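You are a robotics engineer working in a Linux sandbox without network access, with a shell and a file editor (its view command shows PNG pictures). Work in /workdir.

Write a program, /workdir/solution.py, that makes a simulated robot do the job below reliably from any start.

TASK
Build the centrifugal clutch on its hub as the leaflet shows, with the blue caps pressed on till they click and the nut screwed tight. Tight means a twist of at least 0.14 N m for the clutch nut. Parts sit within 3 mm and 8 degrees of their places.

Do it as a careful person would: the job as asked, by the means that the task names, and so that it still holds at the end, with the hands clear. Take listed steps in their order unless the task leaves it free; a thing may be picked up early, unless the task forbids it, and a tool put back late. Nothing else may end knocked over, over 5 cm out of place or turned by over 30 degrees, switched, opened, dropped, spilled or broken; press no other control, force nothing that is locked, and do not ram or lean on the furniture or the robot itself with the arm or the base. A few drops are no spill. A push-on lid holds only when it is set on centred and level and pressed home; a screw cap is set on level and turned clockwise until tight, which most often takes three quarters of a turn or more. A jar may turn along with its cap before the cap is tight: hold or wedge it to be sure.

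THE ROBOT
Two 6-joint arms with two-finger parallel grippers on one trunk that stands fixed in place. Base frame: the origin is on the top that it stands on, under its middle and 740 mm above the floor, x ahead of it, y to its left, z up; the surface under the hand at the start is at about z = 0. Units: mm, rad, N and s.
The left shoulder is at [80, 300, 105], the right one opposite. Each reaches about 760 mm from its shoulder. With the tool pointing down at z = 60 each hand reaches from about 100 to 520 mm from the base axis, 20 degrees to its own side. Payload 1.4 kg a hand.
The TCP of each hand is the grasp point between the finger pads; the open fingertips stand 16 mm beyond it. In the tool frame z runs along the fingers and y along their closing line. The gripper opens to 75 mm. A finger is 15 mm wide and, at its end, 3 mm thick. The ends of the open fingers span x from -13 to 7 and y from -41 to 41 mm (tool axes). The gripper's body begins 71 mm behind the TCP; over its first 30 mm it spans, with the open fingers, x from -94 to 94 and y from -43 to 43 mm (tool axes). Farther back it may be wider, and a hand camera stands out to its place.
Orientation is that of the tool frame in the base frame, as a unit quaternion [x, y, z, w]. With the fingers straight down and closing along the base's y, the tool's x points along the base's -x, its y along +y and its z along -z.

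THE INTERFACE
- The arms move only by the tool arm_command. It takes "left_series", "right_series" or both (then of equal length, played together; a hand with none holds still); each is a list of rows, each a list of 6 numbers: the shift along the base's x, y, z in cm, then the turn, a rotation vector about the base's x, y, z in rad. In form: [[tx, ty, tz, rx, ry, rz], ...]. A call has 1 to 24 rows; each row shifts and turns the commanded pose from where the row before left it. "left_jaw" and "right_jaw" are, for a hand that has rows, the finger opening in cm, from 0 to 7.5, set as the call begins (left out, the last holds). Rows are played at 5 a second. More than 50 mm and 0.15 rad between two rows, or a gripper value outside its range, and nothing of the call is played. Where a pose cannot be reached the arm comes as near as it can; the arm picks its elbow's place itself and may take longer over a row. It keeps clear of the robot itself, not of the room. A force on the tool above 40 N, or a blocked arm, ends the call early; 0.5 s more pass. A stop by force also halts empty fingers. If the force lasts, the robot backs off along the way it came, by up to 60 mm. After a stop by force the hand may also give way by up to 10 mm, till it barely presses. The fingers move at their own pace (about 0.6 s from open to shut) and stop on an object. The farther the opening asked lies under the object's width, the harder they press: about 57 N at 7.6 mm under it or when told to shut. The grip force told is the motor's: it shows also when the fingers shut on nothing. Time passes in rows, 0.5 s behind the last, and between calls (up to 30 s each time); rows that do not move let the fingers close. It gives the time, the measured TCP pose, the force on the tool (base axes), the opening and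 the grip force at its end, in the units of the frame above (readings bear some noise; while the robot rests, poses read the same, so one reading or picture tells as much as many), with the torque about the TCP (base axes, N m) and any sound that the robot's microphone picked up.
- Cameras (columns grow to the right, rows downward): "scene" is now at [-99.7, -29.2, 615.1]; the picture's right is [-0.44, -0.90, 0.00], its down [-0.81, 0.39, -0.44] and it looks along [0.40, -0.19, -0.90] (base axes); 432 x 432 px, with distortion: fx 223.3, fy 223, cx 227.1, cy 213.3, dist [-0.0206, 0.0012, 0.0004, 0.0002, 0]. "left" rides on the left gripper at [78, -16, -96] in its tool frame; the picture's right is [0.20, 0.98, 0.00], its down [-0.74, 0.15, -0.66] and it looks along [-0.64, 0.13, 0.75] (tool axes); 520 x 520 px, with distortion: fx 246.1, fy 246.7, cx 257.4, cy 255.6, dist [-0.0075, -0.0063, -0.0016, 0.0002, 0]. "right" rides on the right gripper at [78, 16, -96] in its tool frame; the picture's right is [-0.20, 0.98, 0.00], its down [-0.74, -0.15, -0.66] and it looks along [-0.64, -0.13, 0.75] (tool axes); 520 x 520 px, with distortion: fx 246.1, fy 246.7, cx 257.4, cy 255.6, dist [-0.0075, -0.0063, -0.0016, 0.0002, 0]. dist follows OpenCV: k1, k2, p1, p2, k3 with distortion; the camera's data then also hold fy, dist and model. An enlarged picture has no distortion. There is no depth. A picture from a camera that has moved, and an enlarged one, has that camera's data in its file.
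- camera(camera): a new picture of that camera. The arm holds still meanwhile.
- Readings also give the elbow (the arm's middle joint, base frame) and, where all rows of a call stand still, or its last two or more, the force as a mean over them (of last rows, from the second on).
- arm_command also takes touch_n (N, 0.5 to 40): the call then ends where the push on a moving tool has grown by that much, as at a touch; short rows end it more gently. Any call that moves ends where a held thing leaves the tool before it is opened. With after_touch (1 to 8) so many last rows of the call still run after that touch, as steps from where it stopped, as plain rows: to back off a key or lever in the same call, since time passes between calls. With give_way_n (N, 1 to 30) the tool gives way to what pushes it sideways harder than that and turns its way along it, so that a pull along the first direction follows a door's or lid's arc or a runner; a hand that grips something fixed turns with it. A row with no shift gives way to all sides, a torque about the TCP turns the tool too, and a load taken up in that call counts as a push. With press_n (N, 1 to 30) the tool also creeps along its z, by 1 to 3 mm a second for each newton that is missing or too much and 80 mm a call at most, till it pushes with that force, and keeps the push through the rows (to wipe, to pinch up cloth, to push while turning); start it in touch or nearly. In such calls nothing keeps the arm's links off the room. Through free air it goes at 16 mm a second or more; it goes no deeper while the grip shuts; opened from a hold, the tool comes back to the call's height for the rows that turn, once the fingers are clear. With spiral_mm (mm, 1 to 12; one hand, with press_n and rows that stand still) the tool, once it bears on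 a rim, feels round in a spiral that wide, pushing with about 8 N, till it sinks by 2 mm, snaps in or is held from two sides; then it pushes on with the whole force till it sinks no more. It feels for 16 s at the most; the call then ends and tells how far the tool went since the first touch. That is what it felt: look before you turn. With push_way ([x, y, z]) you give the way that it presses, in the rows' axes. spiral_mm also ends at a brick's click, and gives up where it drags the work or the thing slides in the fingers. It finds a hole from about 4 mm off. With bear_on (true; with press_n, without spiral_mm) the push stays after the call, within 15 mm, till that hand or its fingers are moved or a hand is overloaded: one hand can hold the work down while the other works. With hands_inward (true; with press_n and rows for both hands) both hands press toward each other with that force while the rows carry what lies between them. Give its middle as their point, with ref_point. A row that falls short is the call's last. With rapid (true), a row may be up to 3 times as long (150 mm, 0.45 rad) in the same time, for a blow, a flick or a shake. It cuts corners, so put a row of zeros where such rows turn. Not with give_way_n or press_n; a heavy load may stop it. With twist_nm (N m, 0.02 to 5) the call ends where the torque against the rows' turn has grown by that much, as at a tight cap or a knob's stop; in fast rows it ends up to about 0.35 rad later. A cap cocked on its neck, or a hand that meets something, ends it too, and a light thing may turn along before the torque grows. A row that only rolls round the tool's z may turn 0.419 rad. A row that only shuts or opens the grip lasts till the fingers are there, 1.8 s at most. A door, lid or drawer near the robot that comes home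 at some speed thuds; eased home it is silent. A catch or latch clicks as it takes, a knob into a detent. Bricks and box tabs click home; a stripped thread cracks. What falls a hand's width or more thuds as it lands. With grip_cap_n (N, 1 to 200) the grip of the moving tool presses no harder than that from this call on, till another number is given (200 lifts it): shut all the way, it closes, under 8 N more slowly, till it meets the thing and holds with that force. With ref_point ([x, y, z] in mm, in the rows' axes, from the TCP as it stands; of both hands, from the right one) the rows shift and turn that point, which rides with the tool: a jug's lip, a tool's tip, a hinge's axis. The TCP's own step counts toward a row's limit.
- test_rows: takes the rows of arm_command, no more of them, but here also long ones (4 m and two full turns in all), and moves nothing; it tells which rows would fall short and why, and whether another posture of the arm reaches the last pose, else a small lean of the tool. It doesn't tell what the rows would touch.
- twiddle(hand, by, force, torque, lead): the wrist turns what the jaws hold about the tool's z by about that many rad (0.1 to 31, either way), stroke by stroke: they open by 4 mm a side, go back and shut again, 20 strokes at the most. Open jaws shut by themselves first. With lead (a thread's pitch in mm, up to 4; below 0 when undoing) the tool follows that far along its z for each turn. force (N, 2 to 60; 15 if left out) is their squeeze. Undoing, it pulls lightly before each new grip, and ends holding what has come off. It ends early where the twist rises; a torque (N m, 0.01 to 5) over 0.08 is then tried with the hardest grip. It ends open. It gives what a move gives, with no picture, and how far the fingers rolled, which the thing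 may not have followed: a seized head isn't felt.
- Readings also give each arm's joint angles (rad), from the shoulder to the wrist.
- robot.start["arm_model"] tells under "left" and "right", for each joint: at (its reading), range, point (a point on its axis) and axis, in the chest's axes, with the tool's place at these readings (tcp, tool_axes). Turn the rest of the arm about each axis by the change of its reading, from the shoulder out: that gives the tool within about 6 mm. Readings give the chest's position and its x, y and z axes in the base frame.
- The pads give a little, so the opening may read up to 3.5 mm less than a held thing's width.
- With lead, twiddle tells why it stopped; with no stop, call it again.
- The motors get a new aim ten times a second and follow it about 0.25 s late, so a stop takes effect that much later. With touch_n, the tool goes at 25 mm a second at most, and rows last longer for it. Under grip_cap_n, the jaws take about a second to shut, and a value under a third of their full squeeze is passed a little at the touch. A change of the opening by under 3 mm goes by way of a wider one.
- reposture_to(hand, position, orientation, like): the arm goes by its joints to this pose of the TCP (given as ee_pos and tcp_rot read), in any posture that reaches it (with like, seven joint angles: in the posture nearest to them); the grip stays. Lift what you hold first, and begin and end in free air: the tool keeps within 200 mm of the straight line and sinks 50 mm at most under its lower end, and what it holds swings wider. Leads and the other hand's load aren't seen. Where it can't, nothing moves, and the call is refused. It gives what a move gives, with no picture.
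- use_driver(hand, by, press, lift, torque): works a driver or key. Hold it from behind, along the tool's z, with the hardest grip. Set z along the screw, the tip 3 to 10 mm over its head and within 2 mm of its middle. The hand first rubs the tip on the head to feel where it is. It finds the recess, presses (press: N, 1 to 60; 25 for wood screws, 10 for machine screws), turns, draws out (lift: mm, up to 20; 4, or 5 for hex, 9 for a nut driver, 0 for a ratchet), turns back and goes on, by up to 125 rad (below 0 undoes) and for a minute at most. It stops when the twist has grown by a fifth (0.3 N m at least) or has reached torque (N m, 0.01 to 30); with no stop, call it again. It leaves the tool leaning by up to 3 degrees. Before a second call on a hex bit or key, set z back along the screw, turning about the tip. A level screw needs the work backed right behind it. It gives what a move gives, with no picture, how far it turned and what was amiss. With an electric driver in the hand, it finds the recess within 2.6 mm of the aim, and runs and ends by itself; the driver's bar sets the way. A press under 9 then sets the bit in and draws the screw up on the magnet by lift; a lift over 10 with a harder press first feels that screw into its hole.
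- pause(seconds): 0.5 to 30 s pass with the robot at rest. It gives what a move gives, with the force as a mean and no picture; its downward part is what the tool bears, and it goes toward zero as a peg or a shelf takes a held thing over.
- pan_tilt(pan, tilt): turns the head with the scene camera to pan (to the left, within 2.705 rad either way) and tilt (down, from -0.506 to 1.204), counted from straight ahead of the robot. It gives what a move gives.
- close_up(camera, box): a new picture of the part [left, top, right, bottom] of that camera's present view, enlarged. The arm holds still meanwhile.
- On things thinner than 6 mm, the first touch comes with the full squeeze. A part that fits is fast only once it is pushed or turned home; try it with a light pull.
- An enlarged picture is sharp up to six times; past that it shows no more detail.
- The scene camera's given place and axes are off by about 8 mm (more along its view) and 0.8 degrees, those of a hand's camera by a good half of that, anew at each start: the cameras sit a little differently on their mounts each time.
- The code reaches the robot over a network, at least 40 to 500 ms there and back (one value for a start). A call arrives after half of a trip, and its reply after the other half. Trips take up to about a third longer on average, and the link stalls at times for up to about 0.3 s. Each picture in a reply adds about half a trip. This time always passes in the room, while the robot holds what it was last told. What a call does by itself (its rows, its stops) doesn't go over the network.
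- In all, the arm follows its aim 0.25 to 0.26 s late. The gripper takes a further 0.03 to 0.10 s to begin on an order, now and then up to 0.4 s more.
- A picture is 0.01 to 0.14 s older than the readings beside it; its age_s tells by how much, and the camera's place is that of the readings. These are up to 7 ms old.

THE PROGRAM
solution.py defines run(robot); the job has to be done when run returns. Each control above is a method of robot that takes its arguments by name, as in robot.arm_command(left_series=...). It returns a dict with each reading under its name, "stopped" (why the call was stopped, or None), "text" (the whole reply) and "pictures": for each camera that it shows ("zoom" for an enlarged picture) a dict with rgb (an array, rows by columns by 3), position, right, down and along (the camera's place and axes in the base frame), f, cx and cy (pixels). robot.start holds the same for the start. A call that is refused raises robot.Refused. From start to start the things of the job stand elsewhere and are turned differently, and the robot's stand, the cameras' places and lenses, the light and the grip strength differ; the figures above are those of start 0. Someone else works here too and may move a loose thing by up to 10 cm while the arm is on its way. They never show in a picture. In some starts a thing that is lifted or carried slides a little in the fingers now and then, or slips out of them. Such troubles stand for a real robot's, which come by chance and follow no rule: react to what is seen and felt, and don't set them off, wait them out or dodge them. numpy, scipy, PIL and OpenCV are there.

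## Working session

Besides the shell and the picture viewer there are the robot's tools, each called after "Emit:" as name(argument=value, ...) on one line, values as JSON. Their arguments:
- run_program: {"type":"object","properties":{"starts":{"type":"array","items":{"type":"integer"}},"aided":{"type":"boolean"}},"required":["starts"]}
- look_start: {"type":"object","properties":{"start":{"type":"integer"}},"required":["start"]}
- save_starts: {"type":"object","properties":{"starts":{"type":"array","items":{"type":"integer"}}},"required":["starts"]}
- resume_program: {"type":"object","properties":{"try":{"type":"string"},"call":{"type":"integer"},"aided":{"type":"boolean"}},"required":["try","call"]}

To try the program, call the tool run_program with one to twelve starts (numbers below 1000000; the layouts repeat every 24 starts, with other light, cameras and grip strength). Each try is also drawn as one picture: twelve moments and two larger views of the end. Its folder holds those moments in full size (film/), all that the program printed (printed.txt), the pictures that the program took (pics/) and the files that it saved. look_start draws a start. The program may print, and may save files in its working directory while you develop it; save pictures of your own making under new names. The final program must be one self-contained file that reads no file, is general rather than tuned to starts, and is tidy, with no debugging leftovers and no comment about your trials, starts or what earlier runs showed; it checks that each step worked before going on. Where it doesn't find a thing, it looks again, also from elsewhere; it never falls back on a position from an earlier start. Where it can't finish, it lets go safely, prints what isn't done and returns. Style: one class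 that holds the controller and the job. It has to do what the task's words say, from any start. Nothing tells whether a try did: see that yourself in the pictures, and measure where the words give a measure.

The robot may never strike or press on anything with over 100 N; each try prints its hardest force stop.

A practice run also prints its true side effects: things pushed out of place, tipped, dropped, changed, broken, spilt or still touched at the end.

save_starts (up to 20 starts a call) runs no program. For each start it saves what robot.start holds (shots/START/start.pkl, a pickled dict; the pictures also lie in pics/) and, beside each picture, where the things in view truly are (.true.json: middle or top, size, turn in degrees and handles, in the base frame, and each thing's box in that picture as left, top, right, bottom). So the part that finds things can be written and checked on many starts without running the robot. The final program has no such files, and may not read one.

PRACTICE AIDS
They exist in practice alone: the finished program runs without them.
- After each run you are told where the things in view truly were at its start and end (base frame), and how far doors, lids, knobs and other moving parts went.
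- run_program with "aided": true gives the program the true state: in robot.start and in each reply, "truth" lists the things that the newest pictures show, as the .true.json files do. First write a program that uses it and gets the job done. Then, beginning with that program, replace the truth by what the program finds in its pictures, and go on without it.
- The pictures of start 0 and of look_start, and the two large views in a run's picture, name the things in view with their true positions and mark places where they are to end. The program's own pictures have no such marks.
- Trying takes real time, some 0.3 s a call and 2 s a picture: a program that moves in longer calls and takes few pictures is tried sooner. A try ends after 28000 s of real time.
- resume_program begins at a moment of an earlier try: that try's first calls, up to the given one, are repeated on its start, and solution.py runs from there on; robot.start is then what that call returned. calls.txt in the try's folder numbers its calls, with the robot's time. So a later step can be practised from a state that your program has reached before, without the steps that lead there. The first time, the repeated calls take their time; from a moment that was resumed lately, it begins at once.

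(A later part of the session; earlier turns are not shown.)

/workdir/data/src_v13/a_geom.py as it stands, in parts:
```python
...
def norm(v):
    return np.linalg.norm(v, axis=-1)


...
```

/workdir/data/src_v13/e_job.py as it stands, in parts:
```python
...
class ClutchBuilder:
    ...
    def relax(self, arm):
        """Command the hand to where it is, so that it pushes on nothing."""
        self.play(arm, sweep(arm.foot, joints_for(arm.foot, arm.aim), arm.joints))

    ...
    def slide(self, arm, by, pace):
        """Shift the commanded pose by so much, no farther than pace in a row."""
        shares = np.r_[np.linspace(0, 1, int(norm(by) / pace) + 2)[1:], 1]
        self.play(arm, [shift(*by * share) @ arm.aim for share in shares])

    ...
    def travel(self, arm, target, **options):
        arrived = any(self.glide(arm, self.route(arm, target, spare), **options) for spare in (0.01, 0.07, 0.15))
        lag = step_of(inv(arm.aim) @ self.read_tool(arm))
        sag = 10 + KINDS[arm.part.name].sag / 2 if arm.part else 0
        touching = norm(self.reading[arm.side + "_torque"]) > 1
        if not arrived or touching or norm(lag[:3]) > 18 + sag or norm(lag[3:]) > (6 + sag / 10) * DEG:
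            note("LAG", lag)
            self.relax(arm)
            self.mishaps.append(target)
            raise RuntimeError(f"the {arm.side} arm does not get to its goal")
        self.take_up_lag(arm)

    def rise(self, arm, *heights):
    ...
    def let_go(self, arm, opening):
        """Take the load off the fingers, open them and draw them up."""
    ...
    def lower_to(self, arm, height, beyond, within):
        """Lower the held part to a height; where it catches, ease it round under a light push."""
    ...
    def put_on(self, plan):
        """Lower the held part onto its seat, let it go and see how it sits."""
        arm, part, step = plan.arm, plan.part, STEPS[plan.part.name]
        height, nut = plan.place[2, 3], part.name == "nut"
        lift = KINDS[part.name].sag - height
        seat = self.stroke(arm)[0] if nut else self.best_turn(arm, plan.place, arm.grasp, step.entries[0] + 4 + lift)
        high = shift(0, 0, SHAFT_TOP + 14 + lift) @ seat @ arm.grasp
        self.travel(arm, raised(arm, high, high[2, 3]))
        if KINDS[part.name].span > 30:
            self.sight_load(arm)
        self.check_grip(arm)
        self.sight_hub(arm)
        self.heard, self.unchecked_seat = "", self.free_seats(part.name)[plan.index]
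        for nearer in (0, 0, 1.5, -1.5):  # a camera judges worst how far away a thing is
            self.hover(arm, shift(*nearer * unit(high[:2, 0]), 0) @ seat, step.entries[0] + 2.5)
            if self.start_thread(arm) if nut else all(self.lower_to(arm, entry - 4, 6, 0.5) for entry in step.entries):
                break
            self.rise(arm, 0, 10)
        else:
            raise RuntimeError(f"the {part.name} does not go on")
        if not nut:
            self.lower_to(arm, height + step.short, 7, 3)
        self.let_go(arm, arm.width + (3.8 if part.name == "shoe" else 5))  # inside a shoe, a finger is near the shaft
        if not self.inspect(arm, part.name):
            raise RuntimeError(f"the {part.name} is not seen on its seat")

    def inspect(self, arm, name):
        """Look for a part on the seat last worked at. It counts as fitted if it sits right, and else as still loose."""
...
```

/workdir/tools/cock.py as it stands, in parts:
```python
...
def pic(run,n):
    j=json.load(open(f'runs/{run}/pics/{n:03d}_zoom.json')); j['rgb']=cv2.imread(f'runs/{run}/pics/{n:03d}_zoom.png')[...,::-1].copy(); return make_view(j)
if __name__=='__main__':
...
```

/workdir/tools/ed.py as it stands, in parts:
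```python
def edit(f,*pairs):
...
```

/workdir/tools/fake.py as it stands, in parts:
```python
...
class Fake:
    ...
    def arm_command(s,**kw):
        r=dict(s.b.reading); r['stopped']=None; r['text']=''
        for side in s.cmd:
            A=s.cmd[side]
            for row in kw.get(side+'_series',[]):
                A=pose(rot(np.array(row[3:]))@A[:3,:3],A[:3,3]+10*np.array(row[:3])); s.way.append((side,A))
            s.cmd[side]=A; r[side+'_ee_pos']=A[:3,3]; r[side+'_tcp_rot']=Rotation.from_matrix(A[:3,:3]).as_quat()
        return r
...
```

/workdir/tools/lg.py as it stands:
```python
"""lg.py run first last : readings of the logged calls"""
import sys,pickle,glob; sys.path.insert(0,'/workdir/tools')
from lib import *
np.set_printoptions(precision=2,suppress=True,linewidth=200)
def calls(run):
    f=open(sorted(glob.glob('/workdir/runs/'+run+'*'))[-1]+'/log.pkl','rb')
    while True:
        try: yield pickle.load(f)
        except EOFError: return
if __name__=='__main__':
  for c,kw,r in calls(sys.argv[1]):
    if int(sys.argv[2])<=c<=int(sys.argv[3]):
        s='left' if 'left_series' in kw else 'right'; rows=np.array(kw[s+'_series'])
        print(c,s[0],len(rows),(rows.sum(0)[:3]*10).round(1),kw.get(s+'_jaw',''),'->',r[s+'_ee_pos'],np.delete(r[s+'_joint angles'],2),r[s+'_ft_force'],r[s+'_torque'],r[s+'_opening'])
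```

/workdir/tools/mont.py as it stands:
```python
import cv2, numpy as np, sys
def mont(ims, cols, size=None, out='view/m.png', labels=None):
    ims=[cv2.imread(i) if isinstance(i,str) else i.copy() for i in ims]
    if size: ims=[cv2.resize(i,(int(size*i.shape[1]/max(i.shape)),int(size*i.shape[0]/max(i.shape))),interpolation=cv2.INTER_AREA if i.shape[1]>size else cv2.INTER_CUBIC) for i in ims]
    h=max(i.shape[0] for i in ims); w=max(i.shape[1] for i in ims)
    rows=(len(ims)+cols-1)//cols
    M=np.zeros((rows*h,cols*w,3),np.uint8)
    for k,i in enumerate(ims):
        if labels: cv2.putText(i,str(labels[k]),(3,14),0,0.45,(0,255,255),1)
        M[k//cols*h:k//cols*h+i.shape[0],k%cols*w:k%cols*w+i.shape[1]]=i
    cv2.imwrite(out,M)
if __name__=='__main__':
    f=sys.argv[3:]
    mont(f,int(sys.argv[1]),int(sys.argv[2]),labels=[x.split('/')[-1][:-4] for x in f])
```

Emit:
resume_program(try="069_start341", call=296)

```text
start 341: the program ran to its end; ended at 349 s after 7 calls; force stops 1, the hardest at 58 N; side effects: none; picture: runs/071_start341/film.png
truly, at the start (base frame, mm): rubber damper middle [420.0, 238.0, 7.0], turned 68.0 degrees; clutch shoe middle [442.0, 20.0, 8.0], turned 41.0 degrees; bronze pivot bush middle [358.0, 280.0, 17.0], turned 82.0 degrees; clutch shoe middle [143.0, 3.0, 8.0], turned -4.0 degrees; clutch shoe middle [125.0, -128.0, 8.0], turned 173.0 degrees; side plate middle [228.0, -375.0, 6.0], turned 85.0 degrees; needle bearing middle [224.0, 62.0, 24.0], turned 63.0 degrees; sprocket drum middle [370.0, -339.0, 24.0], turned 118.0 degrees; thrust washer middle [306.0, 181.0, 15.0], turned -68.0 degrees; blue retaining cap middle [360.0, 353.0, 5.0], turned 176.0 degrees; clutch nut middle [422.0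, 125.0, 8.0], turned -105.0 degrees; hand cleaner tin middle [665.0, 370.0, 50.0], turned -100.0 degrees; clutch leaflet middle [608.0, -27.0, 133.0], turned -93.0 degrees; gasket set carton middle [675.0, -530.0, 55.0], turned -94.0 degrees; cylinder head middle [445.0, -655.0, 12.0], turned -90.0 degrees; rusty recoil spring middle [570.0, 620.0, 7.0], turned -90.0 degrees
truly, at the end (base frame, mm): rubber damper middle [301.0, 7.0, 46.0], turned 30.0 degrees; clutch shoe middle [337.0, -49.0, 47.0], turned -91.0 degrees; bronze pivot bush middle [337.0, -3.0, 47.0], turned 30.0 degrees; rubber damper middle [346.0, -41.0, 46.0], turned -58.0 degrees; clutch shoe middle [313.0, 2.0, 47.0], turned 30.0 degrees; bronze pivot bush middle [274.0, -20.0, 47.0], turned -30.0 degrees; clutch shoe middle [280.0, -43.0, 47.0], turned 150.0 degrees; side plate middle [228.0, -375.0, 6.0], turned 85.0 degrees; needle bearing middle [224.0, 62.0, 24.0], turned 63.0 degrees; sprocket drum middle [370.0, -339.0, 24.0], turned 118.0 degrees; thrust washer middle [306.0, 181.0, 15.0], turned -68.0 degrees; blue retaining cap middle [207.0, -9.0, 5.0], turned 29.0 degrees; clutch nut middle [422.0, 125.0, 8.0], turned -105.0 degrees; clutch leaflet middle [608.0, -27.0, 133.0], turned -93.0 degrees
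336.9 [346.1, -54.3, 65.4] 34.8 0.0 [1.1, -0.1, 0.9] [1.16, 1.46, 0.07] stopped in row 1 (left hand): the force on the tool passed its limit at 58 N (the readings are from after the stop); the commanded pose is now the measured one
337.9 [346.5, -54.0, 65.7] 34.9 0.1 [3.6, -3.3, 0.7] [1.19, 1.22, 0.15] None
339.4 [347.4, -53.6, 111.2] 35.5 0.1 [6.5, -8.7, 3.9] [-0.03, 0.04, -0.04] None
341.0 [351.6, -56.5, 111.8] 74.5 0.1 [0.8, 0.1, 0.5] [0.03, -0.06, -0.01] None
346.1 [348.5, -51.8, 110.4] 14.5 0.0 [-8.2, 8.5, -4.5] [-0.04, -0.02, 0.04] None
348.1 [352.4, -55.8, 113.6] 74.7 0.1 [6.1, -8.0, 3.2] [0.04, 0.03, 0.03] None
349.3 [348.9, -52.1, 111.7] 9.8 0.1 [-0.2, 0.7, -0.7] [0.01, -0.01, 0.04] None
```

```bash
cd /workdir && cat > solution.py <<'EOF'
def run(robot):
    def p(r): print(r['clock'],r['left_ee_pos'],r['left_opening'],r['left_grip_force'],r['left_ft_force'],r['left_torque'],r['stopped'])
    p(robot.arm_command(left_series=[[0]*6]*2,left_jaw=3.45,grip_cap_n=200))
    p(robot.arm_command(left_series=[[0]*6]*2))
EOF
cat tools/rel.py | tail -12; python3 tools/rel.py 2>&1 | tail -22
```

```text
        if kw.get('grip_cap_n')==200 and any(0<k-c<8 for k in ins):
            p=L[i-1][2]; q=L[i-2][2]; n=L[i+1][2]
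            R=Rotation.from_quat(r[s+'_tcp_rot']).as_matrix()
            out.append((run,c,kw[s+'_jaw']*10,p[s+'_opening'],r[s+'_opening'],n[s+'_opening'],r['clock']-p['clock'],abs((np.array(r[s+'_ee_pos'])-p[s+'_ee_pos'])@R[:,1]),norm(np.array(r[s+'_ft_force'])),norm(np.array(r[s+'_torque'])),norm(np.array(q[s+'_torque']))))
A=np.array([o[2:] for o in out]); print(len(A)); print('jaw before after later dt shift F T Tbefore')
for q in (0,5,25,50,75,95,100): print(q,np.percentile(A,q,axis=0))
for o in sorted(out,key=lambda o:-o[7])[:12]: print(o[:2],np.array(o[2:]))
print(np.histogram(A[:,5],np.arange(0,7,.5)))
print()
for o in sorted(out,key=lambda o:o[2])[:24]: print(o[:2],np.array(o[2:]))
for r in ('053_start220','062_start317','060_start300'):
    print(r,[(c,k[0],round(v*10,1),rr[k[:-4]+'_opening'],rr[k[:-4]+'_grip_force']) for c,kw,rr in calls(r) for k,v in kw.items() if k.endswith('_jaw') and 200<c<310])
Traceback (most recent call last):
  File "/workdir/tools/rel.py", line 6, in <module>
    if not os.path.exists(d+'/log.pkl') or os.path.basename(d)<sys.argv[1]: continue
                                                               ~~~~~~~~^^^
IndexError: list index out of range
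```

Emit:
resume_program(try="069_start341", call=296)

```text
start 341: the program ran to its end; ended at 338 s after 2 calls; force stops 1, the hardest at 58 N; side effects: cl shoe0 is still touched; picture: runs/072_start341/film.png
truly, at the start (base frame, mm): rubber damper middle [420.0, 238.0, 7.0], turned 68.0 degrees; clutch shoe middle [442.0, 20.0, 8.0], turned 41.0 degrees; bronze pivot bush middle [358.0, 280.0, 17.0], turned 82.0 degrees; clutch shoe middle [143.0, 3.0, 8.0], turned -4.0 degrees; clutch shoe middle [125.0, -128.0, 8.0], turned 173.0 degrees; side plate middle [228.0, -375.0, 6.0], turned 85.0 degrees; needle bearing middle [224.0, 62.0, 24.0], turned 63.0 degrees; sprocket drum middle [370.0, -339.0, 24.0], turned 118.0 degrees; thrust washer middle [306.0, 181.0, 15.0], turned -68.0 degrees; blue retaining cap middle [360.0, 353.0, 5.0], turned 176.0 degrees; clutch nut middle [422.0, 125.0, 8.0], turned -105.0 degrees; hand cleaner tin middle [665.0, 370.0, 50.0], turned -100.0 degrees; clutch leaflet middle [608.0, -27.0, 133.0], turned -93.0 degrees; gasket set carton middle [675.0, -530.0, 55.0], turned -94.0 degrees; cylinder head middle [445.0, -655.0, 12.0], turned -90.0 degrees; rusty recoil spring middle [570.0, 620.0, 7.0], turned -90.0 degrees
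truly, at the end (base frame, mm): rubber damper middle [301.0, 7.0, 46.0], turned 30.0 degrees; clutch shoe middle [337.0, -49.0, 51.0], turned -90.0 degrees; bronze pivot bush middle [337.0, -3.0, 47.0], turned 30.0 degrees; rubber damper middle [346.0, -41.0, 46.0], turned -61.0 degrees; clutch shoe middle [313.0, 2.0, 47.0], turned 30.0 degrees; bronze pivot bush middle [274.0, -20.0, 47.0], turned -30.0 degrees; clutch shoe middle [280.0, -43.0, 47.0], turned 150.0 degrees; side plate middle [228.0, -375.0, 6.0], turned 85.0 degrees; needle bearing middle [224.0, 62.0, 24.0], turned 63.0 degrees; sprocket drum middle [370.0, -339.0, 24.0], turned 118.0 degrees; thrust washer middle [306.0, 181.0, 15.0], turned -68.0 degrees; blue retaining cap middle [207.0, -9.0, 5.0], turned 29.0 degrees; clutch nut middle [422.0, 125.0, 8.0], turned -105.0 degrees; clutch leaflet middle [608.0, -27.0, 133.0], turned -93.0 degrees
336.9 [346.6, -53.6, 66.1] 34.2 0.0 [7.0, -8.6, 2.9] [1.34, 1.52, 0.13] stopped in row 1 (left hand): the force on the tool passed its limit at 58 N (the readings are from after the stop); the commanded pose is now the measured one
337.9 [346.3, -53.8, 66.0] 34.2 0.1 [5.7, -6.4, 2.5] [1.43, 1.38, 0.19] None
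```

```bash
cd /workdir && cat > solution.py <<'EOF'
def run(robot):
    def p(r): print(r['clock'],r['left_ee_pos'],r['left_opening'],r['left_ft_force'],r['left_torque'],r['left_joint angles'],r['stopped'])
    p(robot.start)
    p(robot.arm_command(left_series=[[0,0,.3,0,0,0]]))
    p(robot.arm_command(left_series=[[0,0,.3,0,0,0]]))
    p(robot.arm_command(left_series=[[0]*6]*2,left_jaw=3.33,grip_cap_n=200))
    p(robot.arm_command(left_series=[[0]*6]*2))
EOF
```

```text
(no output)
```

Emit:
resume_program(try="069_start341", call=296)

```text
start 341: the program ran to its end; ended at 340 s after 4 calls; force stops 0; side effects: none; picture: runs/073_start341/film.png
truly, at the start (base frame, mm): rubber damper middle [420.0, 238.0, 7.0], turned 68.0 degrees; clutch shoe middle [442.0, 20.0, 8.0], turned 41.0 degrees; bronze pivot bush middle [358.0, 280.0, 17.0], turned 82.0 degrees; clutch shoe middle [143.0, 3.0, 8.0], turned -4.0 degrees; clutch shoe middle [125.0, -128.0, 8.0], turned 173.0 degrees; side plate middle [228.0, -375.0, 6.0], turned 85.0 degrees; needle bearing middle [224.0, 62.0, 24.0], turned 63.0 degrees; sprocket drum middle [370.0, -339.0, 24.0], turned 118.0 degrees; thrust washer middle [306.0, 181.0, 15.0], turned -68.0 degrees; blue retaining cap middle [360.0, 353.0, 5.0], turned 176.0 degrees; clutch nut middle [422.0, 125.0, 8.0], turned -105.0 degrees; hand cleaner tin middle [665.0, 370.0, 50.0], turned -100.0 degrees; clutch leaflet middle [608.0, -27.0, 133.0], turned -93.0 degrees; gasket set carton middle [675.0, -530.0, 55.0], turned -94.0 degrees; cylinder head middle [445.0, -655.0, 12.0], turned -90.0 degrees; rusty recoil spring middle [570.0, 620.0, 7.0], turned -90.0 degrees
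truly, at the end (base frame, mm): rubber damper middle [301.0, 7.0, 46.0], turned 30.0 degrees; clutch shoe middle [336.0, -49.0, 47.0], turned -91.0 degrees; bronze pivot bush middle [337.0, -3.0, 47.0], turned 30.0 degrees; rubber damper middle [346.0, -41.0, 46.0], turned -57.0 degrees; clutch shoe middle [313.0, 2.0, 47.0], turned 30.0 degrees; bronze pivot bush middle [274.0, -20.0, 47.0], turned -30.0 degrees; clutch shoe middle [280.0, -43.0, 47.0], turned 150.0 degrees; side plate middle [228.0, -375.0, 6.0], turned 85.0 degrees; needle bearing middle [224.0, 62.0, 24.0], turned 63.0 degrees; sprocket drum middle [370.0, -339.0, 24.0], turned 118.0 degrees; thrust washer middle [306.0, 181.0, 15.0], turned -68.0 degrees; blue retaining cap middle [207.0, -9.0, 5.0], turned 29.0 degrees; clutch nut middle [422.0, 125.0, 8.0], turned -105.0 degrees; clutch leaflet middle [608.0, -27.0, 133.0], turned -93.0 degrees
336.1 [343.5, -52.7, 66.3] 28.9 [12.7, -12.1, 3.0] [1.16, 1.35, 0.3] [0.948, 0.749, 0.0, 1.012, 1.339, 1.461, -1.344] None
336.8 [343.4, -52.3, 65.8] 28.9 [0.0, -0.3, -2.9] [0.73, 0.76, 0.22] [0.948, 0.75, 0.0, 1.012, 1.339, 1.461, -1.342] None
337.6 [343.1, -51.8, 68.2] 29.0 [1.6, -0.5, -3.6] [-0.07, 0.01, 0.01] [0.946, 0.75, 0.0, 1.004, 1.351, 1.459, -1.342] None
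338.8 [344.4, -52.4, 70.1] 33.0 [1.5, -2.1, -0.7] [-0.06, 0.01, 0.04] [0.942, 0.745, 0.0, 1.004, 1.346, 1.452, -1.342] None
339.7 [344.3, -52.4, 70.2] 33.0 [2.2, -1.8, -1.2] [-0.06, 0.01, 0.05] [0.942, 0.745, 0.0, 1.004, 1.346, 1.452, -1.342] None
```

```bash
cd /workdir && python3 - <<'EOF'
import sys; sys.path.insert(0,'/workdir/tools')
from ed import edit
edit('src/e_job.py',('''        if not nut:
            self.lower_to(arm, height + step.short''','''        if not self.inspect(arm, part.name)'''),
'''        push, play = (3.5, 3.8) if part.name == "shoe" else (7, 5)  # inside a shoe, a finger is near the shaft
        if not nut:
            self.lower_to(arm, height + step.short, push, 3)
        self.let_go(arm, arm.width + play)
''',
'''        self.relax(arm)
        if arm.shut:
''','''        self.relax(arm)
        if norm(self.reading[arm.side + "_torque"][:2]) > 0.8:  # a finger is wedged
            self.slide(arm, 6 * Z, 3)
        if arm.shut:
''')
EOF
sed -n 1,40p src/a_geom.py; python3 tools/assemble.py && cp -r src data/src_v14 && cp solution.py data/solution_v14.py
```

```text
"""Build a centrifugal clutch on its hub with a two-armed robot.

The arms are soft and their readings are a few millimetres and degrees off, so
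every grasp and every fit is steered by the hand's own camera: edge models of
the hub, the parts and the fingertips are fitted to enlarged pictures.
Lengths are in mm, angles in rad, and a pose is a 4 x 4 matrix.
"""
from itertools import islice, product
from types import SimpleNamespace as Record

import cv2
import numpy as np
from scipy.spatial import ConvexHull
from scipy.spatial.distance import cdist
from scipy.spatial.transform import Rotation

DEG = np.pi / 180
X, Y, Z = np.eye(3)


# ---------------------------------------------------------------- poses

def norm(v):
    return np.linalg.norm(v, axis=-1)


def unit(v):
    return v / np.maximum(norm(v), 1e-9)[..., None]


def rot(vector):
    """The rotation matrix of a rotation vector."""
    return cv2.Rodrigues(np.asarray(vector, float))[0]


def rotvec(R):
    return Rotation.from_matrix(R[:3, :3]).as_rotvec()


def pose(R=None, p=(0, 0, 0)):
2007 lines; longest 120
```

Emit:
run_program(starts=[348,349,350,351,352,353,354,355,356,357,358,359])

```text
start 348: the program ran to its end; ended at 1474 s after 801 calls; force stops 0; side effects: none; picture: runs/074_start348/film.png
truly, at the start (base frame, mm): clutch shoe middle [137.0, 31.0, 8.0], turned -158.0 degrees; rubber damper middle [289.0, 313.0, 16.0], turned -23.0 degrees; clutch shoe middle [448.0, 138.0, 8.0], turned -111.0 degrees; bronze pivot bush middle [309.0, 157.0, 6.0], turned -175.0 degrees; rubber damper middle [414.0, 303.0, 7.0], turned -119.0 degrees; clutch shoe middle [502.0, -182.0, 8.0], turned 54.0 degrees; side plate middle [229.0, -111.0, 6.0], turned -133.0 degrees; needle bearing middle [395.0, -46.0, 24.0], turned 72.0 degrees; sprocket drum middle [374.0, -333.0, 24.0], turned 41.0 degrees; thrust washer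 middle [316.0, 240.0, 16.0], turned -95.0 degrees; blue retaining cap middle [360.0, 167.0, 5.0], turned 103.0 degrees; blue retaining cap middle [271.0, 440.0, 5.0], turned -164.0 degrees; clutch nut middle [340.0, -52.0, 8.0], turned 73.0 degrees; clutch leaflet middle [615.0, 130.0, 133.0], turned -90.0 degrees; cylinder head middle [445.0, -555.0, 12.0], turned -90.0 degrees; gasket set carton middle [675.0, -430.0, 55.0], turned -94.0 degrees
truly, at the end (base frame, mm): clutch shoe middle [337.0, 51.0, 47.0], turned -90.0 degrees; clutch shoe middle [280.0, 57.0, 47.0], turned 150.0 degrees; clutch shoe middle [314.0, 103.0, 47.0], turned 30.0 degrees; side plate middle [310.0, 70.0, 61.0], turned -90.0 degrees; needle bearing middle [395.0, -46.0, 24.0], turned 72.0 degrees; sprocket drum middle [374.0, -333.0, 24.0], turned 41.0 degrees; thrust washer middle [316.0, 240.0, 16.0], turned -95.0 degrees; blue retaining cap middle [139.0, 9.0, 5.0], turned 15.0 degrees; blue retaining cap middle [337.0, 96.0, 63.0], turned -157.0 degrees; clutch nut middle [340.0, -52.0, 8.0], turned 73.0 degrees
Not done: 1 x cap not fitted; 1 x bearing not fitted; 1 x drum not fitted; 1 x washer not fitted; 1 x nut not fitted.

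start 349: the program ran to its end; ended at 944 s after 610 calls; force stops 0; side effects: none; picture: runs/074_start349/film.png
truly, at the start (base frame, mm): clutch shoe middle [173.0, -92.0, 8.0], turned -63.0 degrees; clutch shoe middle [435.0, -104.0, 8.0], turned 68.0 degrees; clutch shoe middle [393.0, -209.0, 8.0], turned -109.0 degrees; side plate middle [228.0, -382.0, 6.0], turned 23.0 degrees; needle bearing middle [128.0, 25.0, 24.0], turned -89.0 degrees; sprocket drum middle [434.0, -425.0, 24.0], turned -10.0 degrees; thrust washer middle [325.0, 107.0, 11.0], turned -125.0 degrees; blue retaining cap middle [305.0, 186.0, 14.0], turned -32.0 degrees; blue retaining cap middle [490.0, 238.0, 5.0], turned -26.0 degrees; blue retaining cap middle [276.0, 329.0, 5.0], turned 18.0 degrees; clutch nut middle [213.0, 126.0, 17.0], turned -92.0 degrees; hand cleaner tin middle [665.0, 320.0, 50.0], turned -100.0 degrees; clutch leaflet middle [607.0, -102.0, 133.0], turned -90.0 degrees; rusty recoil spring middle [570.0, 570.0, 7.0], turned -90.0 degrees; scrap tray middle [170.0, 565.0, 14.0], turned -90.0 degrees; gasket set carton middle [675.0, -580.0, 55.0], turned -94.0 degrees
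truly, at the end (base frame, mm): sprocket drum middle [309.0, -80.0, 65.0], turned 14.0 degrees; thrust washer middle [310.0, -80.0, 91.0], turned 178.0 degrees; blue retaining cap middle [319.0, -116.0, 63.0], turned 122.0 degrees; blue retaining cap middle [337.0, -54.0, 63.0], turned 47.0 degrees; blue retaining cap middle [274.0, -70.0, 63.0], turned -170.0 degrees; clutch nut middle [310.0, -80.0, 100.0], turned 53.0 degrees
The clutch is built.

start 350: the program ran to its end; ended at 924 s after 675 calls; force stops 0; side effects: none; picture: runs/074_start350/film.png
truly, at the start (base frame, mm): clutch shoe middle [414.0, 273.0, 8.0], turned 75.0 degrees; clutch shoe middle [47.0, 158.0, 8.0], turned -113.0 degrees; clutch shoe middle [357.0, 138.0, 8.0], turned 29.0 degrees; side plate middle [150.0, 45.0, 6.0], turned 101.0 degrees; needle bearing middle [449.0, 204.0, 24.0], turned -51.0 degrees; sprocket drum middle [373.0, 22.0, 24.0], turned 87.0 degrees; thrust washer middle [267.0, 517.0, 11.0], turned -68.0 degrees; clutch nut middle [379.0, 395.0, 8.0], turned -108.0 degrees; cylinder head middle [395.0, -305.0, 12.0], turned -90.0 degrees; thick head washer middle [295.0, -293.0, 19.0], turned -90.0 degrees; thick head washer middle [295.0, -341.0, 19.0], turned -90.0 degrees; finned cylinder middle [395.0, -422.0, 28.0], turned -90.0 degrees; thick head washer middle [295.0, -389.0, 19.0], turned -90.0 degrees; clutch leaflet middle [579.0, 320.0, 133.0], turned -90.0 degrees; copper head gasket middle [208.0, -310.0, 18.0], turned -90.0 degrees; gasket set carton middle [625.0, -180.0, 55.0], turned -94.0 degrees
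truly, at the end (base frame, mm): clutch shoe middle [230.0, 307.0, 47.0], turned 150.0 degrees; clutch shoe middle [286.0, 301.0, 47.0], turned -89.0 degrees; clutch shoe middle [263.0, 352.0, 47.0], turned 28.0 degrees; side plate middle [261.0, 320.0, 61.0], turned 150.0 degrees; needle bearing middle [260.0, 320.0, 65.0], turned 55.0 degrees; sprocket drum middle [260.0, 319.0, 65.0], turned 105.0 degrees; thrust washer middle [260.0, 321.0, 91.0], turned -167.0 degrees; blue retaining cap middle [287.0, 346.0, 63.0], turned 80.0 degrees; blue retaining cap middle [224.0, 330.0, 63.0], turned 7.0 degrees; blue retaining cap middle [269.0, 283.0, 64.0], turned -80.0 degrees; clutch nut middle [260.0, 320.0, 100.0], turned 12.0 degrees
The clutch is built.

start 351: the program ran to its end; ended at 861 s after 631 calls; force stops 0; side effects: none; picture: runs/074_start351/film.png
truly, at the start (base frame, mm): bronze pivot bush middle [413.0, 94.0, 8.0], turned -87.0 degrees; clutch shoe middle [126.0, -81.0, 8.0], turned -119.0 degrees; rubber damper middle [308.0, 346.0, 7.0], turned -132.0 degrees; clutch shoe middle [377.0, -224.0, 8.0], turned 84.0 degrees; bronze pivot bush middle [141.0, 235.0, 8.0], turned -143.0 degrees; rubber damper middle [343.0, -134.0, 7.0], turned 159.0 degrees; clutch shoe middle [478.0, -119.0, 8.0], turned 88.0 degrees; side plate middle [276.0, -305.0, 6.0], turned -176.0 degrees; needle bearing middle [227.0, -11.0, 24.0], turned -13.0 degrees; sprocket drum middle [497.0, -327.0, 24.0], turned 95.0 degrees; thrust washer middle [252.0, 162.0, 11.0], turned -69.0 degrees; blue retaining cap middle [15.0, 176.0, 5.0], turned -18.0 degrees; blue retaining cap middle [397.0, 356.0, 5.0], turned 136.0 degrees;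 clutch nut middle [134.0, 153.0, 8.0], turned -116.0 degrees; hand cleaner tin middle [665.0, 370.0, 50.0], turned -100.0 degrees; clutch leaflet middle [629.0, -30.0, 133.0], turned -90.0 degrees
truly, at the end (base frame, mm): bronze pivot bush middle [319.0, -66.0, 47.0], turned -34.0 degrees; rubber damper middle [301.0, 7.0, 46.0], turned -158.0 degrees; sprocket drum middle [310.0, -30.0, 65.0], turned -166.0 degrees; thrust washer middle [310.0, -30.0, 91.0], turned 14.0 degrees; blue retaining cap middle [337.0, -4.0, 64.0], turned -171.0 degrees; clutch nut middle [310.0, -30.0, 100.0], turned -14.0 degrees
Trying again: the bush is not where it was seen.
The clutch is built.

start 352: the program ran to its end; ended at 891 s after 609 calls; force stops 0; side effects: none; picture: runs/074_start352/film.png
truly, at the start (base frame, mm): rubber damper middle [427.0, 115.0, 7.0], turned 151.0 degrees; clutch shoe middle [178.0, -266.0, 8.0], turned -84.0 degrees; rubber damper middle [329.0, -269.0, 7.0], turned 115.0 degrees; clutch shoe middle [188.0, 10.0, 8.0], turned 126.0 degrees; clutch shoe middle [471.0, 27.0, 8.0], turned 82.0 degrees; side plate middle [297.0, -422.0, 6.0], turned 37.0 degrees; needle bearing middle [324.0, 102.0, 33.0], turned -123.0 degrees; sprocket drum middle [453.0, -476.0, 24.0], turned -167.0 degrees; thrust washer middle [272.0, 42.0, 15.0], turned -88.0 degrees; blue retaining cap middle [333.0, 289.0, 5.0], turned -120.0 degrees; blue retaining cap middle [496.0, 143.0, 5.0], turned -123.0 degrees; blue retaining cap middle [438.0, -133.0, 5.0], turned -73.0 degrees; clutch nut middle [467.0, -69.0, 8.0], turned -172.0 degrees; hand cleaner tin middle [665.0, 270.0, 50.0], turned -100.0 degrees; rusty recoil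 spring middle [570.0, 520.0, 7.0], turned -90.0 degrees; clutch leaflet middle [623.0, -79.0, 133.0], turned -90.0 degrees
truly, at the end (base frame, mm): rubber damper middle [283.0, -156.0, 46.0], turned 125.0 degrees; clutch shoe middle [281.0, -144.0, 47.0], turned 150.0 degrees; sprocket drum middle [310.0, -131.0, 65.0], turned -136.0 degrees; thrust washer middle [310.0, -131.0, 91.0], turned -24.0 degrees; blue retaining cap middle [274.0, -120.0, 63.0], turned 64.0 degrees; blue retaining cap middle [319.0, -166.0, 63.0], turned -88.0 degrees; clutch nut middle [310.0, -130.0, 100.0], turned -142.0 degrees
The clutch is built.

start 353: the program ran to its end; ended at 943 s after 638 calls; force stops 0; side effects: none; picture: runs/074_start353/film.png
truly, at the start (base frame, mm): clutch shoe middle [197.0, -229.0, 8.0], turned -29.0 degrees; bronze pivot bush middle [241.0, 313.0, 8.0], turned -2.0 degrees; clutch shoe middle [190.0, -75.0, 8.0], turned -64.0 degrees; bronze pivot bush middle [446.0, -52.0, 8.0], turned 119.0 degrees; clutch shoe middle [195.0, -457.0, 8.0], turned -62.0 degrees; side plate middle [310.0, -442.0, 6.0], turned 80.0 degrees; needle bearing middle [428.0, -102.0, 24.0], turned -38.0 degrees; sprocket drum middle [448.0, -280.0, 24.0], turned -179.0 degrees; thrust washer middle [341.0, 54.0, 11.0], turned -93.0 degrees; blue retaining cap middle [413.0, -181.0, 5.0], turned 147.0 degrees; blue retaining cap middle [444.0, 81.0, 5.0], turned 86.0 degrees; clutch nut middle [476.0, -179.0, 8.0], turned 6.0 degrees; hand cleaner tin middle [665.0, 270.0, 50.0], turned -100.0 degrees; clutch leaflet middle [619.0, -108.0, 133.0], turned -89.0 degrees; rusty recoil spring middle [570.0, 520.0, 7.0], turned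 -90.0 degrees; scrap tray middle [170.0, 515.0, 14.0], turned -90.0 degrees
truly, at the end (base frame, mm): rubber damper middle [283.0, -156.0, 46.0], turned 65.0 degrees; clutch shoe middle [280.0, -144.0, 47.0], turned 150.0 degrees; clutch shoe middle [337.0, -149.0, 47.0], turned -91.0 degrees; clutch shoe middle [313.0, -98.0, 47.0], turned 28.0 degrees; side plate middle [310.0, -130.0, 61.0], turned 150.0 degrees; sprocket drum middle [310.0, -130.0, 65.0], turned 164.0 degrees; thrust washer middle [311.0, -130.0, 91.0], turned -59.0 degrees; clutch nut middle [310.0, -130.0, 100.0], turned 43.0 degrees
The clutch is built.

start 354: the program ran to its end; ended at 741 s after 588 calls; force stops 0; side effects: none; picture: runs/074_start354/film.png
truly, at the start (base frame, mm): clutch shoe middle [277.0, 32.0, 8.0], turned -29.0 degrees; rubber damper middle [427.0, 117.0, 7.0], turned 65.0 degrees; clutch shoe middle [118.0, 40.0, 8.0], turned -19.0 degrees; bronze pivot bush middle [293.0, 284.0, 8.0], turned -114.0 degrees; clutch shoe middle [374.0, 13.0, 8.0], turned 92.0 degrees; side plate middle [89.0, -110.0, 6.0], turned -162.0 degrees; needle bearing middle [444.0, 174.0, 24.0], turned 108.0 degrees; sprocket drum middle [356.0, -132.0, 24.0], turned 67.0 degrees; thrust washer middle [259.0, 373.0, 11.0], turned -86.0 degrees; blue retaining cap middle [504.0, 440.0, 5.0], turned -17.0 degrees; blue retaining cap middle [449.0, 442.0, 5.0], turned -15.0 degrees; clutch nut middle [418.0, 240.0, 8.0], turned 17.0 degrees; thick head washer middle [345.0, -443.0, 19.0], turned -90.0 degrees; cylinder head middle [445.0, -455.0, 12.0], turned -90.0 degrees; thick head washer middle [345.0, -491.0, 19.0], turned -90.0 degrees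; copper head gasket middle [258.0, -460.0, 18.0], turned -90.0 degrees
truly, at the end (base frame, mm): rubber damper middle [283.0, 144.0, 46.0], turned 77.0 degrees; bronze pivot bush middle [274.0, 181.0, 47.0], turned -102.0 degrees; needle bearing middle [310.0, 170.0, 65.0], turned -180.0 degrees; sprocket drum middle [309.0, 170.0, 65.0], turned 104.0 degrees; thrust washer middle [310.0, 171.0, 91.0], turned -132.0 degrees; blue retaining cap middle [337.0, 196.0, 64.0], turned -44.0 degrees; blue retaining cap middle [319.0, 134.0, 63.0], turned -81.0 degrees; clutch nut middle [310.0, 170.0, 100.0], turned 157.0 degrees
The clutch is built.

start 355: the program ran to its end; ended at 1047 s after 736 calls; force stops 0; side effects: none; picture: runs/074_start355/film.png
truly, at the start (base frame, mm): clutch shoe middle [362.0, -195.0, 8.0], turned 87.0 degrees; clutch shoe middle [416.0, -323.0, 8.0], turned -62.0 degrees; bronze pivot bush middle [416.0, 293.0, 8.0], turned 138.0 degrees; clutch shoe middle [174.0, -54.0, 8.0], turned 68.0 degrees; side plate middle [259.0, -238.0, 6.0], turned 171.0 degrees; needle bearing middle [76.0, 106.0, 24.0], turned -53.0 degrees; sprocket drum middle [207.0, -409.0, 24.0], turned -108.0 degrees; thrust washer middle [326.0, 145.0, 15.0], turned -57.0 degrees; blue retaining cap middle [321.0, 203.0, 14.0], turned 152.0 degrees; blue retaining cap middle [424.0, 126.0, 5.0], turned -107.0 degrees; clutch nut middle [440.0, -64.0, 8.0], turned -133.0 degrees; hand cleaner tin middle [665.0, 370.0, 50.0], turned -100.0 degrees; clutch leaflet middle [617.0, -18.0, 133.0], turned -88.0 degrees; gasket set carton middle [675.0, -530.0, 55.0], turned -94.0 degrees; cylinder head middle [445.0, -655.0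, 12.0], turned -90.0 degrees; rusty recoil spring middle [570.0, 620.0, 7.0], turned -90.0 degrees
truly, at the end (base frame, mm): needle bearing middle [310.0, -30.0, 65.0], turned -29.0 degrees; sprocket drum middle [310.0, -30.0, 65.0], turned -46.0 degrees; thrust washer middle [310.0, -30.0, 91.0], turned -138.0 degrees; clutch nut middle [310.0, -30.0, 100.0], turned -122.0 degrees
Trying again: the damper is not where it was seen.
Trying again: the right arm was stopped: stopped in row 7 (right hand): the held thing left the tool; the commanded pose is now the measured one.
The clutch is built.

start 356: the program ran to its end; ended at 929 s after 629 calls; force stops 0; side effects: none; picture: runs/074_start356/film.png
truly, at the start (base frame, mm): bronze pivot bush middle [416.0, 331.0, 8.0], turned -140.0 degrees; rubber damper middle [170.0, 287.0, 7.0], turned -137.0 degrees; clutch shoe middle [332.0, -189.0, 8.0], turned -1.0 degrees; clutch shoe middle [440.0, 170.0, 8.0], turned -147.0 degrees; bronze pivot bush middle [439.0, -74.0, 8.0], turned 36.0 degrees; clutch shoe middle [172.0, -63.0, 8.0], turned -179.0 degrees; side plate middle [177.0, -206.0, 6.0], turned -21.0 degrees; needle bearing middle [154.0, 172.0, 24.0], turned 74.0 degrees; sprocket drum middle [419.0, -356.0, 24.0], turned 98.0 degrees; thrust washer middle [294.0, 175.0, 15.0], turned -91.0 degrees; blue retaining cap middle [400.0, -130.0, 5.0], turned -26.0 degrees; blue retaining cap middle [356.0, 200.0, 14.0], turned -49.0 degrees; clutch nut middle [242.0, 68.0, 8.0], turned 84.0 degrees; hand cleaner tin middle [665.0, 370.0, 50.0], turned -100.0 degrees; clutch leaflet middle [605.0, 51.0, 133.0], turned -89.0 degrees; gasket set carton middle [675.0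, -530.0, 55.0], turned -94.0 degrees
truly, at the end (base frame, mm): bronze pivot bush middle [337.0, -4.0, 47.0], turned 158.0 degrees; clutch shoe middle [337.0, -49.0, 47.0], turned -90.0 degrees; sprocket drum middle [310.0, -31.0, 65.0], turned -166.0 degrees; thrust washer middle [309.0, -30.0, 91.0], turned -95.0 degrees; blue retaining cap middle [319.0, -66.0, 64.0], turned -14.0 degrees; clutch nut middle [310.0, -30.0, 100.0], turned 173.0 degrees
Trying again: the left arm was stopped: stopped in row 7 (left hand): the held thing left the tool; the commanded pose is now the measured one.
The clutch is built.

start 357: the program ran to its end; ended at 951 s after 701 calls; force stops 0; side effects: none; picture: runs/074_start357/film.png
truly, at the start (base frame, mm): clutch shoe middle [202.0, -305.0, 8.0], turned -59.0 degrees; clutch shoe middle [422.0, -196.0, 8.0], turned 98.0 degrees; bronze pivot bush middle [425.0, -122.0, 8.0], turned -64.0 degrees; clutch shoe middle [171.0, -187.0, 8.0], turned 141.0 degrees; side plate middle [125.0, -454.0, 6.0], turned 32.0 degrees; needle bearing middle [413.0, 250.0, 24.0], turned 45.0 degrees; sprocket drum middle [320.0, -449.0, 24.0], turned 9.0 degrees; thrust washer middle [304.0, 71.0, 15.0], turned -54.0 degrees; blue retaining cap middle [317.0, -234.0, 5.0], turned 27.0 degrees; clutch nut middle [452.0, 81.0, 8.0], turned -96.0 degrees; clutch leaflet middle [596.0, -122.0, 133.0], turned -90.0 degrees; hand cleaner tin middle [665.0, 270.0, 50.0], turned -100.0 degrees; rusty recoil spring middle [570.0, 520.0, 7.0], turned -90.0 degrees; scrap tray middle [170.0, 515.0, 14.0], turned -90.0 degrees; gasket set carton middle [675.0, -630.0, 55.0], turned -94.0 degrees
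truly, at the end (base frame, mm): needle bearing middle [310.0, -130.0, 65.0], turned 179.0 degrees; sprocket drum middle [309.0, -130.0, 65.0], turned 44.0 degrees; thrust washer middle [310.0, -131.0, 91.0], turned 175.0 degrees; clutch nut middle [310.0, -130.0, 100.0], turned 39.0 degrees
Trying again: the damper is not where it was seen.
The clutch is built.

start 358: the program ran to its end; ended at 1026 s after 789 calls; force stops 0; side effects: none; picture: runs/074_start358/film.png
truly, at the start (base frame, mm): bronze pivot bush middle [103.0, 178.0, 8.0], turned 98.0 degrees; clutch shoe middle [165.0, -275.0, 8.0], turned -154.0 degrees; bronze pivot bush middle [106.0, -107.0, 8.0], turned 10.0 degrees; rubber damper middle [338.0, 320.0, 7.0], turned 31.0 degrees; clutch shoe middle [464.0, -42.0, 8.0], turned -39.0 degrees; rubber damper middle [254.0, 266.0, 7.0], turned 26.0 degrees; clutch shoe middle [415.0, -309.0, 8.0], turned -31.0 degrees; side plate middle [287.0, -564.0, 6.0], turned -31.0 degrees; needle bearing middle [311.0, 79.0, 33.0], turned 167.0 degrees; sprocket drum middle [447.0, -447.0, 24.0], turned 49.0 degrees; thrust washer middle [298.0, 30.0, 19.0], turned -90.0 degrees; blue retaining cap middle [204.0, 254.0, 5.0], turned 167.0 degrees; blue retaining cap middle [182.0, -142.0, 5.0], turned -74.0 degrees; clutch nut middle [152.0, -39.0, 8.0], turned -43.0 degrees; hand cleaner tin middle [665.0, 270.0, 50.0], turned -100.0 degrees; rusty recoil spring middle [570.0, 520.0, 7.0], turned -90.0 degrees
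truly, at the end (base frame, mm): rubber damper middle [346.0, -141.0, 46.0], turned 90.0 degrees; needle bearing middle [310.0, -130.0, 65.0], turned -29.0 degrees; sprocket drum middle [309.0, -131.0, 65.0], turned 74.0 degrees; thrust washer middle [310.0, -131.0, 91.0], turned -35.0 degrees; clutch nut middle [310.0, -130.0, 100.0], turned 37.0 degrees
Trying again: the shoe does not go on.
Trying again: the plate is not where it was seen.
Trying again: the right arm was stopped: stopped in row 8 (right hand): the held thing left the tool; the commanded pose is now the measured one.
The clutch is built.

start 359: the program ran to its end; ended at 994 s after 721 calls; force stops 0; side effects: none; picture: runs/074_start359/film.png
truly, at the start (base frame, mm): clutch shoe middle [153.0, -255.0, 8.0], turned 88.0 degrees; rubber damper middle [397.0, 143.0, 6.0], turned -91.0 degrees; clutch shoe middle [267.0, -342.0, 8.0], turned 106.0 degrees; bronze pivot bush middle [310.0, 295.0, 8.0], turned 149.0 degrees; rubber damper middle [418.0, -122.0, 7.0], turned -86.0 degrees; clutch shoe middle [358.0, -338.0, 8.0], turned 78.0 degrees; side plate middle [132.0, -459.0, 6.0], turned 29.0 degrees; needle bearing middle [283.0, 240.0, 11.0], turned 0.0 degrees; sprocket drum middle [433.0, -523.0, 24.0], turned -151.0 degrees; thrust washer middle [293.0, 76.0, 15.0], turned -74.0 degrees; clutch nut middle [446.0, 240.0, 8.0], turned 28.0 degrees; clutch leaflet middle [613.0, -125.0, 133.0], turned -91.0 degrees; hand cleaner tin middle [665.0, 270.0, 50.0], turned -100.0 degrees; rusty recoil spring middle [570.0, 520.0, 7.0], turned -90.0 degrees; scrap tray middle [170.0, 515.0, 14.0], turned -90.0 degrees; gasket set carton middle [675.0, -630.0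, 55.0], turned -94.0 degrees
truly, at the end (base frame, mm): clutch shoe middle [336.0, -149.0, 47.0], turned -90.0 degrees; clutch shoe middle [280.0, -143.0, 47.0], turned 150.0 degrees; side plate middle [310.0, -130.0, 61.0], turned 30.0 degrees; needle bearing middle [310.0, -130.0, 65.0], turned -28.0 degrees; sprocket drum middle [310.0, -131.0, 65.0], turned -137.0 degrees; thrust washer middle [310.0, -131.0, 91.0], turned -96.0 degrees; blue retaining cap middle [274.0, -120.0, 64.0], turned -136.0 degrees; blue retaining cap middle [319.0, -166.0, 63.0], turned 172.0 degrees; clutch nut middle [310.0, -130.0, 100.0], turned 41.0 degrees
The clutch is built.
```

```bash
cd /workdir && ls runs/074_start348/pics | grep png | sort -n | awk -F_ '$1>=440' | tr '\n' ' ' | sed 's/_zoom.png//g; s/.png//g'; echo; awk '$1>=430 {printf "%s%s", ($1%20==0?" ["$1"]":""), ($4=="camera"?"K":substr($4,1,1))}' runs/074_start348/calls.txt
```

```text
444 445 447 448 450 454 456 458 459 467 468 470 479 480 482 486 494_right 495 496 497 498 499 500 503 504 506 510 518_left 519 520 521 522 523 524 528 529 531 537 544_right 545 546 547 548 549 550 553 554 556 560 567_right 568 569 570 571 572 573 576 577 579 583 590_right 591 592 593 594 595 598 599 601 607 614_right 615 616 617 618 619 620 623 624 626 631 638_right 639 640 641 642 643 647 648 650 656 663_left 664 665 666 667 668 669 672 673 676 680 687_right 688 689 690 691 692 693 695 696 698 705 714_left 715 716 717 718 719 722 723 725 729 736_right 737 739 740 741 742 743 745 746 748 755 763_left 764 765 766 767 768 772 773 775 781 788_right 789 790 791 792 793 795 796 798 802 810_right 811 812 813 814 815 816 818 819 821 826 833_right 834 835 836 837 838 841 842 844 848 
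acaaaaaaac [440]cacaaacaaaaaaaKccccc [460]caccacaaacaaaaaaaKcc [480]ccccaaccacaaaaacaaaa [500]aaKccccccaccacaaacaa [520]aaaaKccccccaccacaaac [540]aaaaaaKcccccaccacaaa [560]aacaaaaaaKccccccacca [580]caaaacaaaaaaKcccccaa [600]ccacaaaaacaaaaaaKccc [620]cccaaccacaaacaaaaaaK [640]ccccccaccacaaaaaacaa [660]aaaaaKcccccaaccacaaa [680]caaaaaaKccccccaccaca [700]aaaaacaaaaaaaKccccca [720]accacaaaaacaaaaaaKcc [740]cccaccacaaacaaaaaaKc [760]cccccaccacaaaacaaaaa [780]aKcccccaccacaaacaaaa [800]aa
```

```bash
cd /workdir && P=runs/074_start348/pics; python3 tools/mont.py 5 300 $P/{479,480,482,486,500,503,504,506,510,524,528,529,531,537,550}_zoom.png
```

```text
(no output)
```

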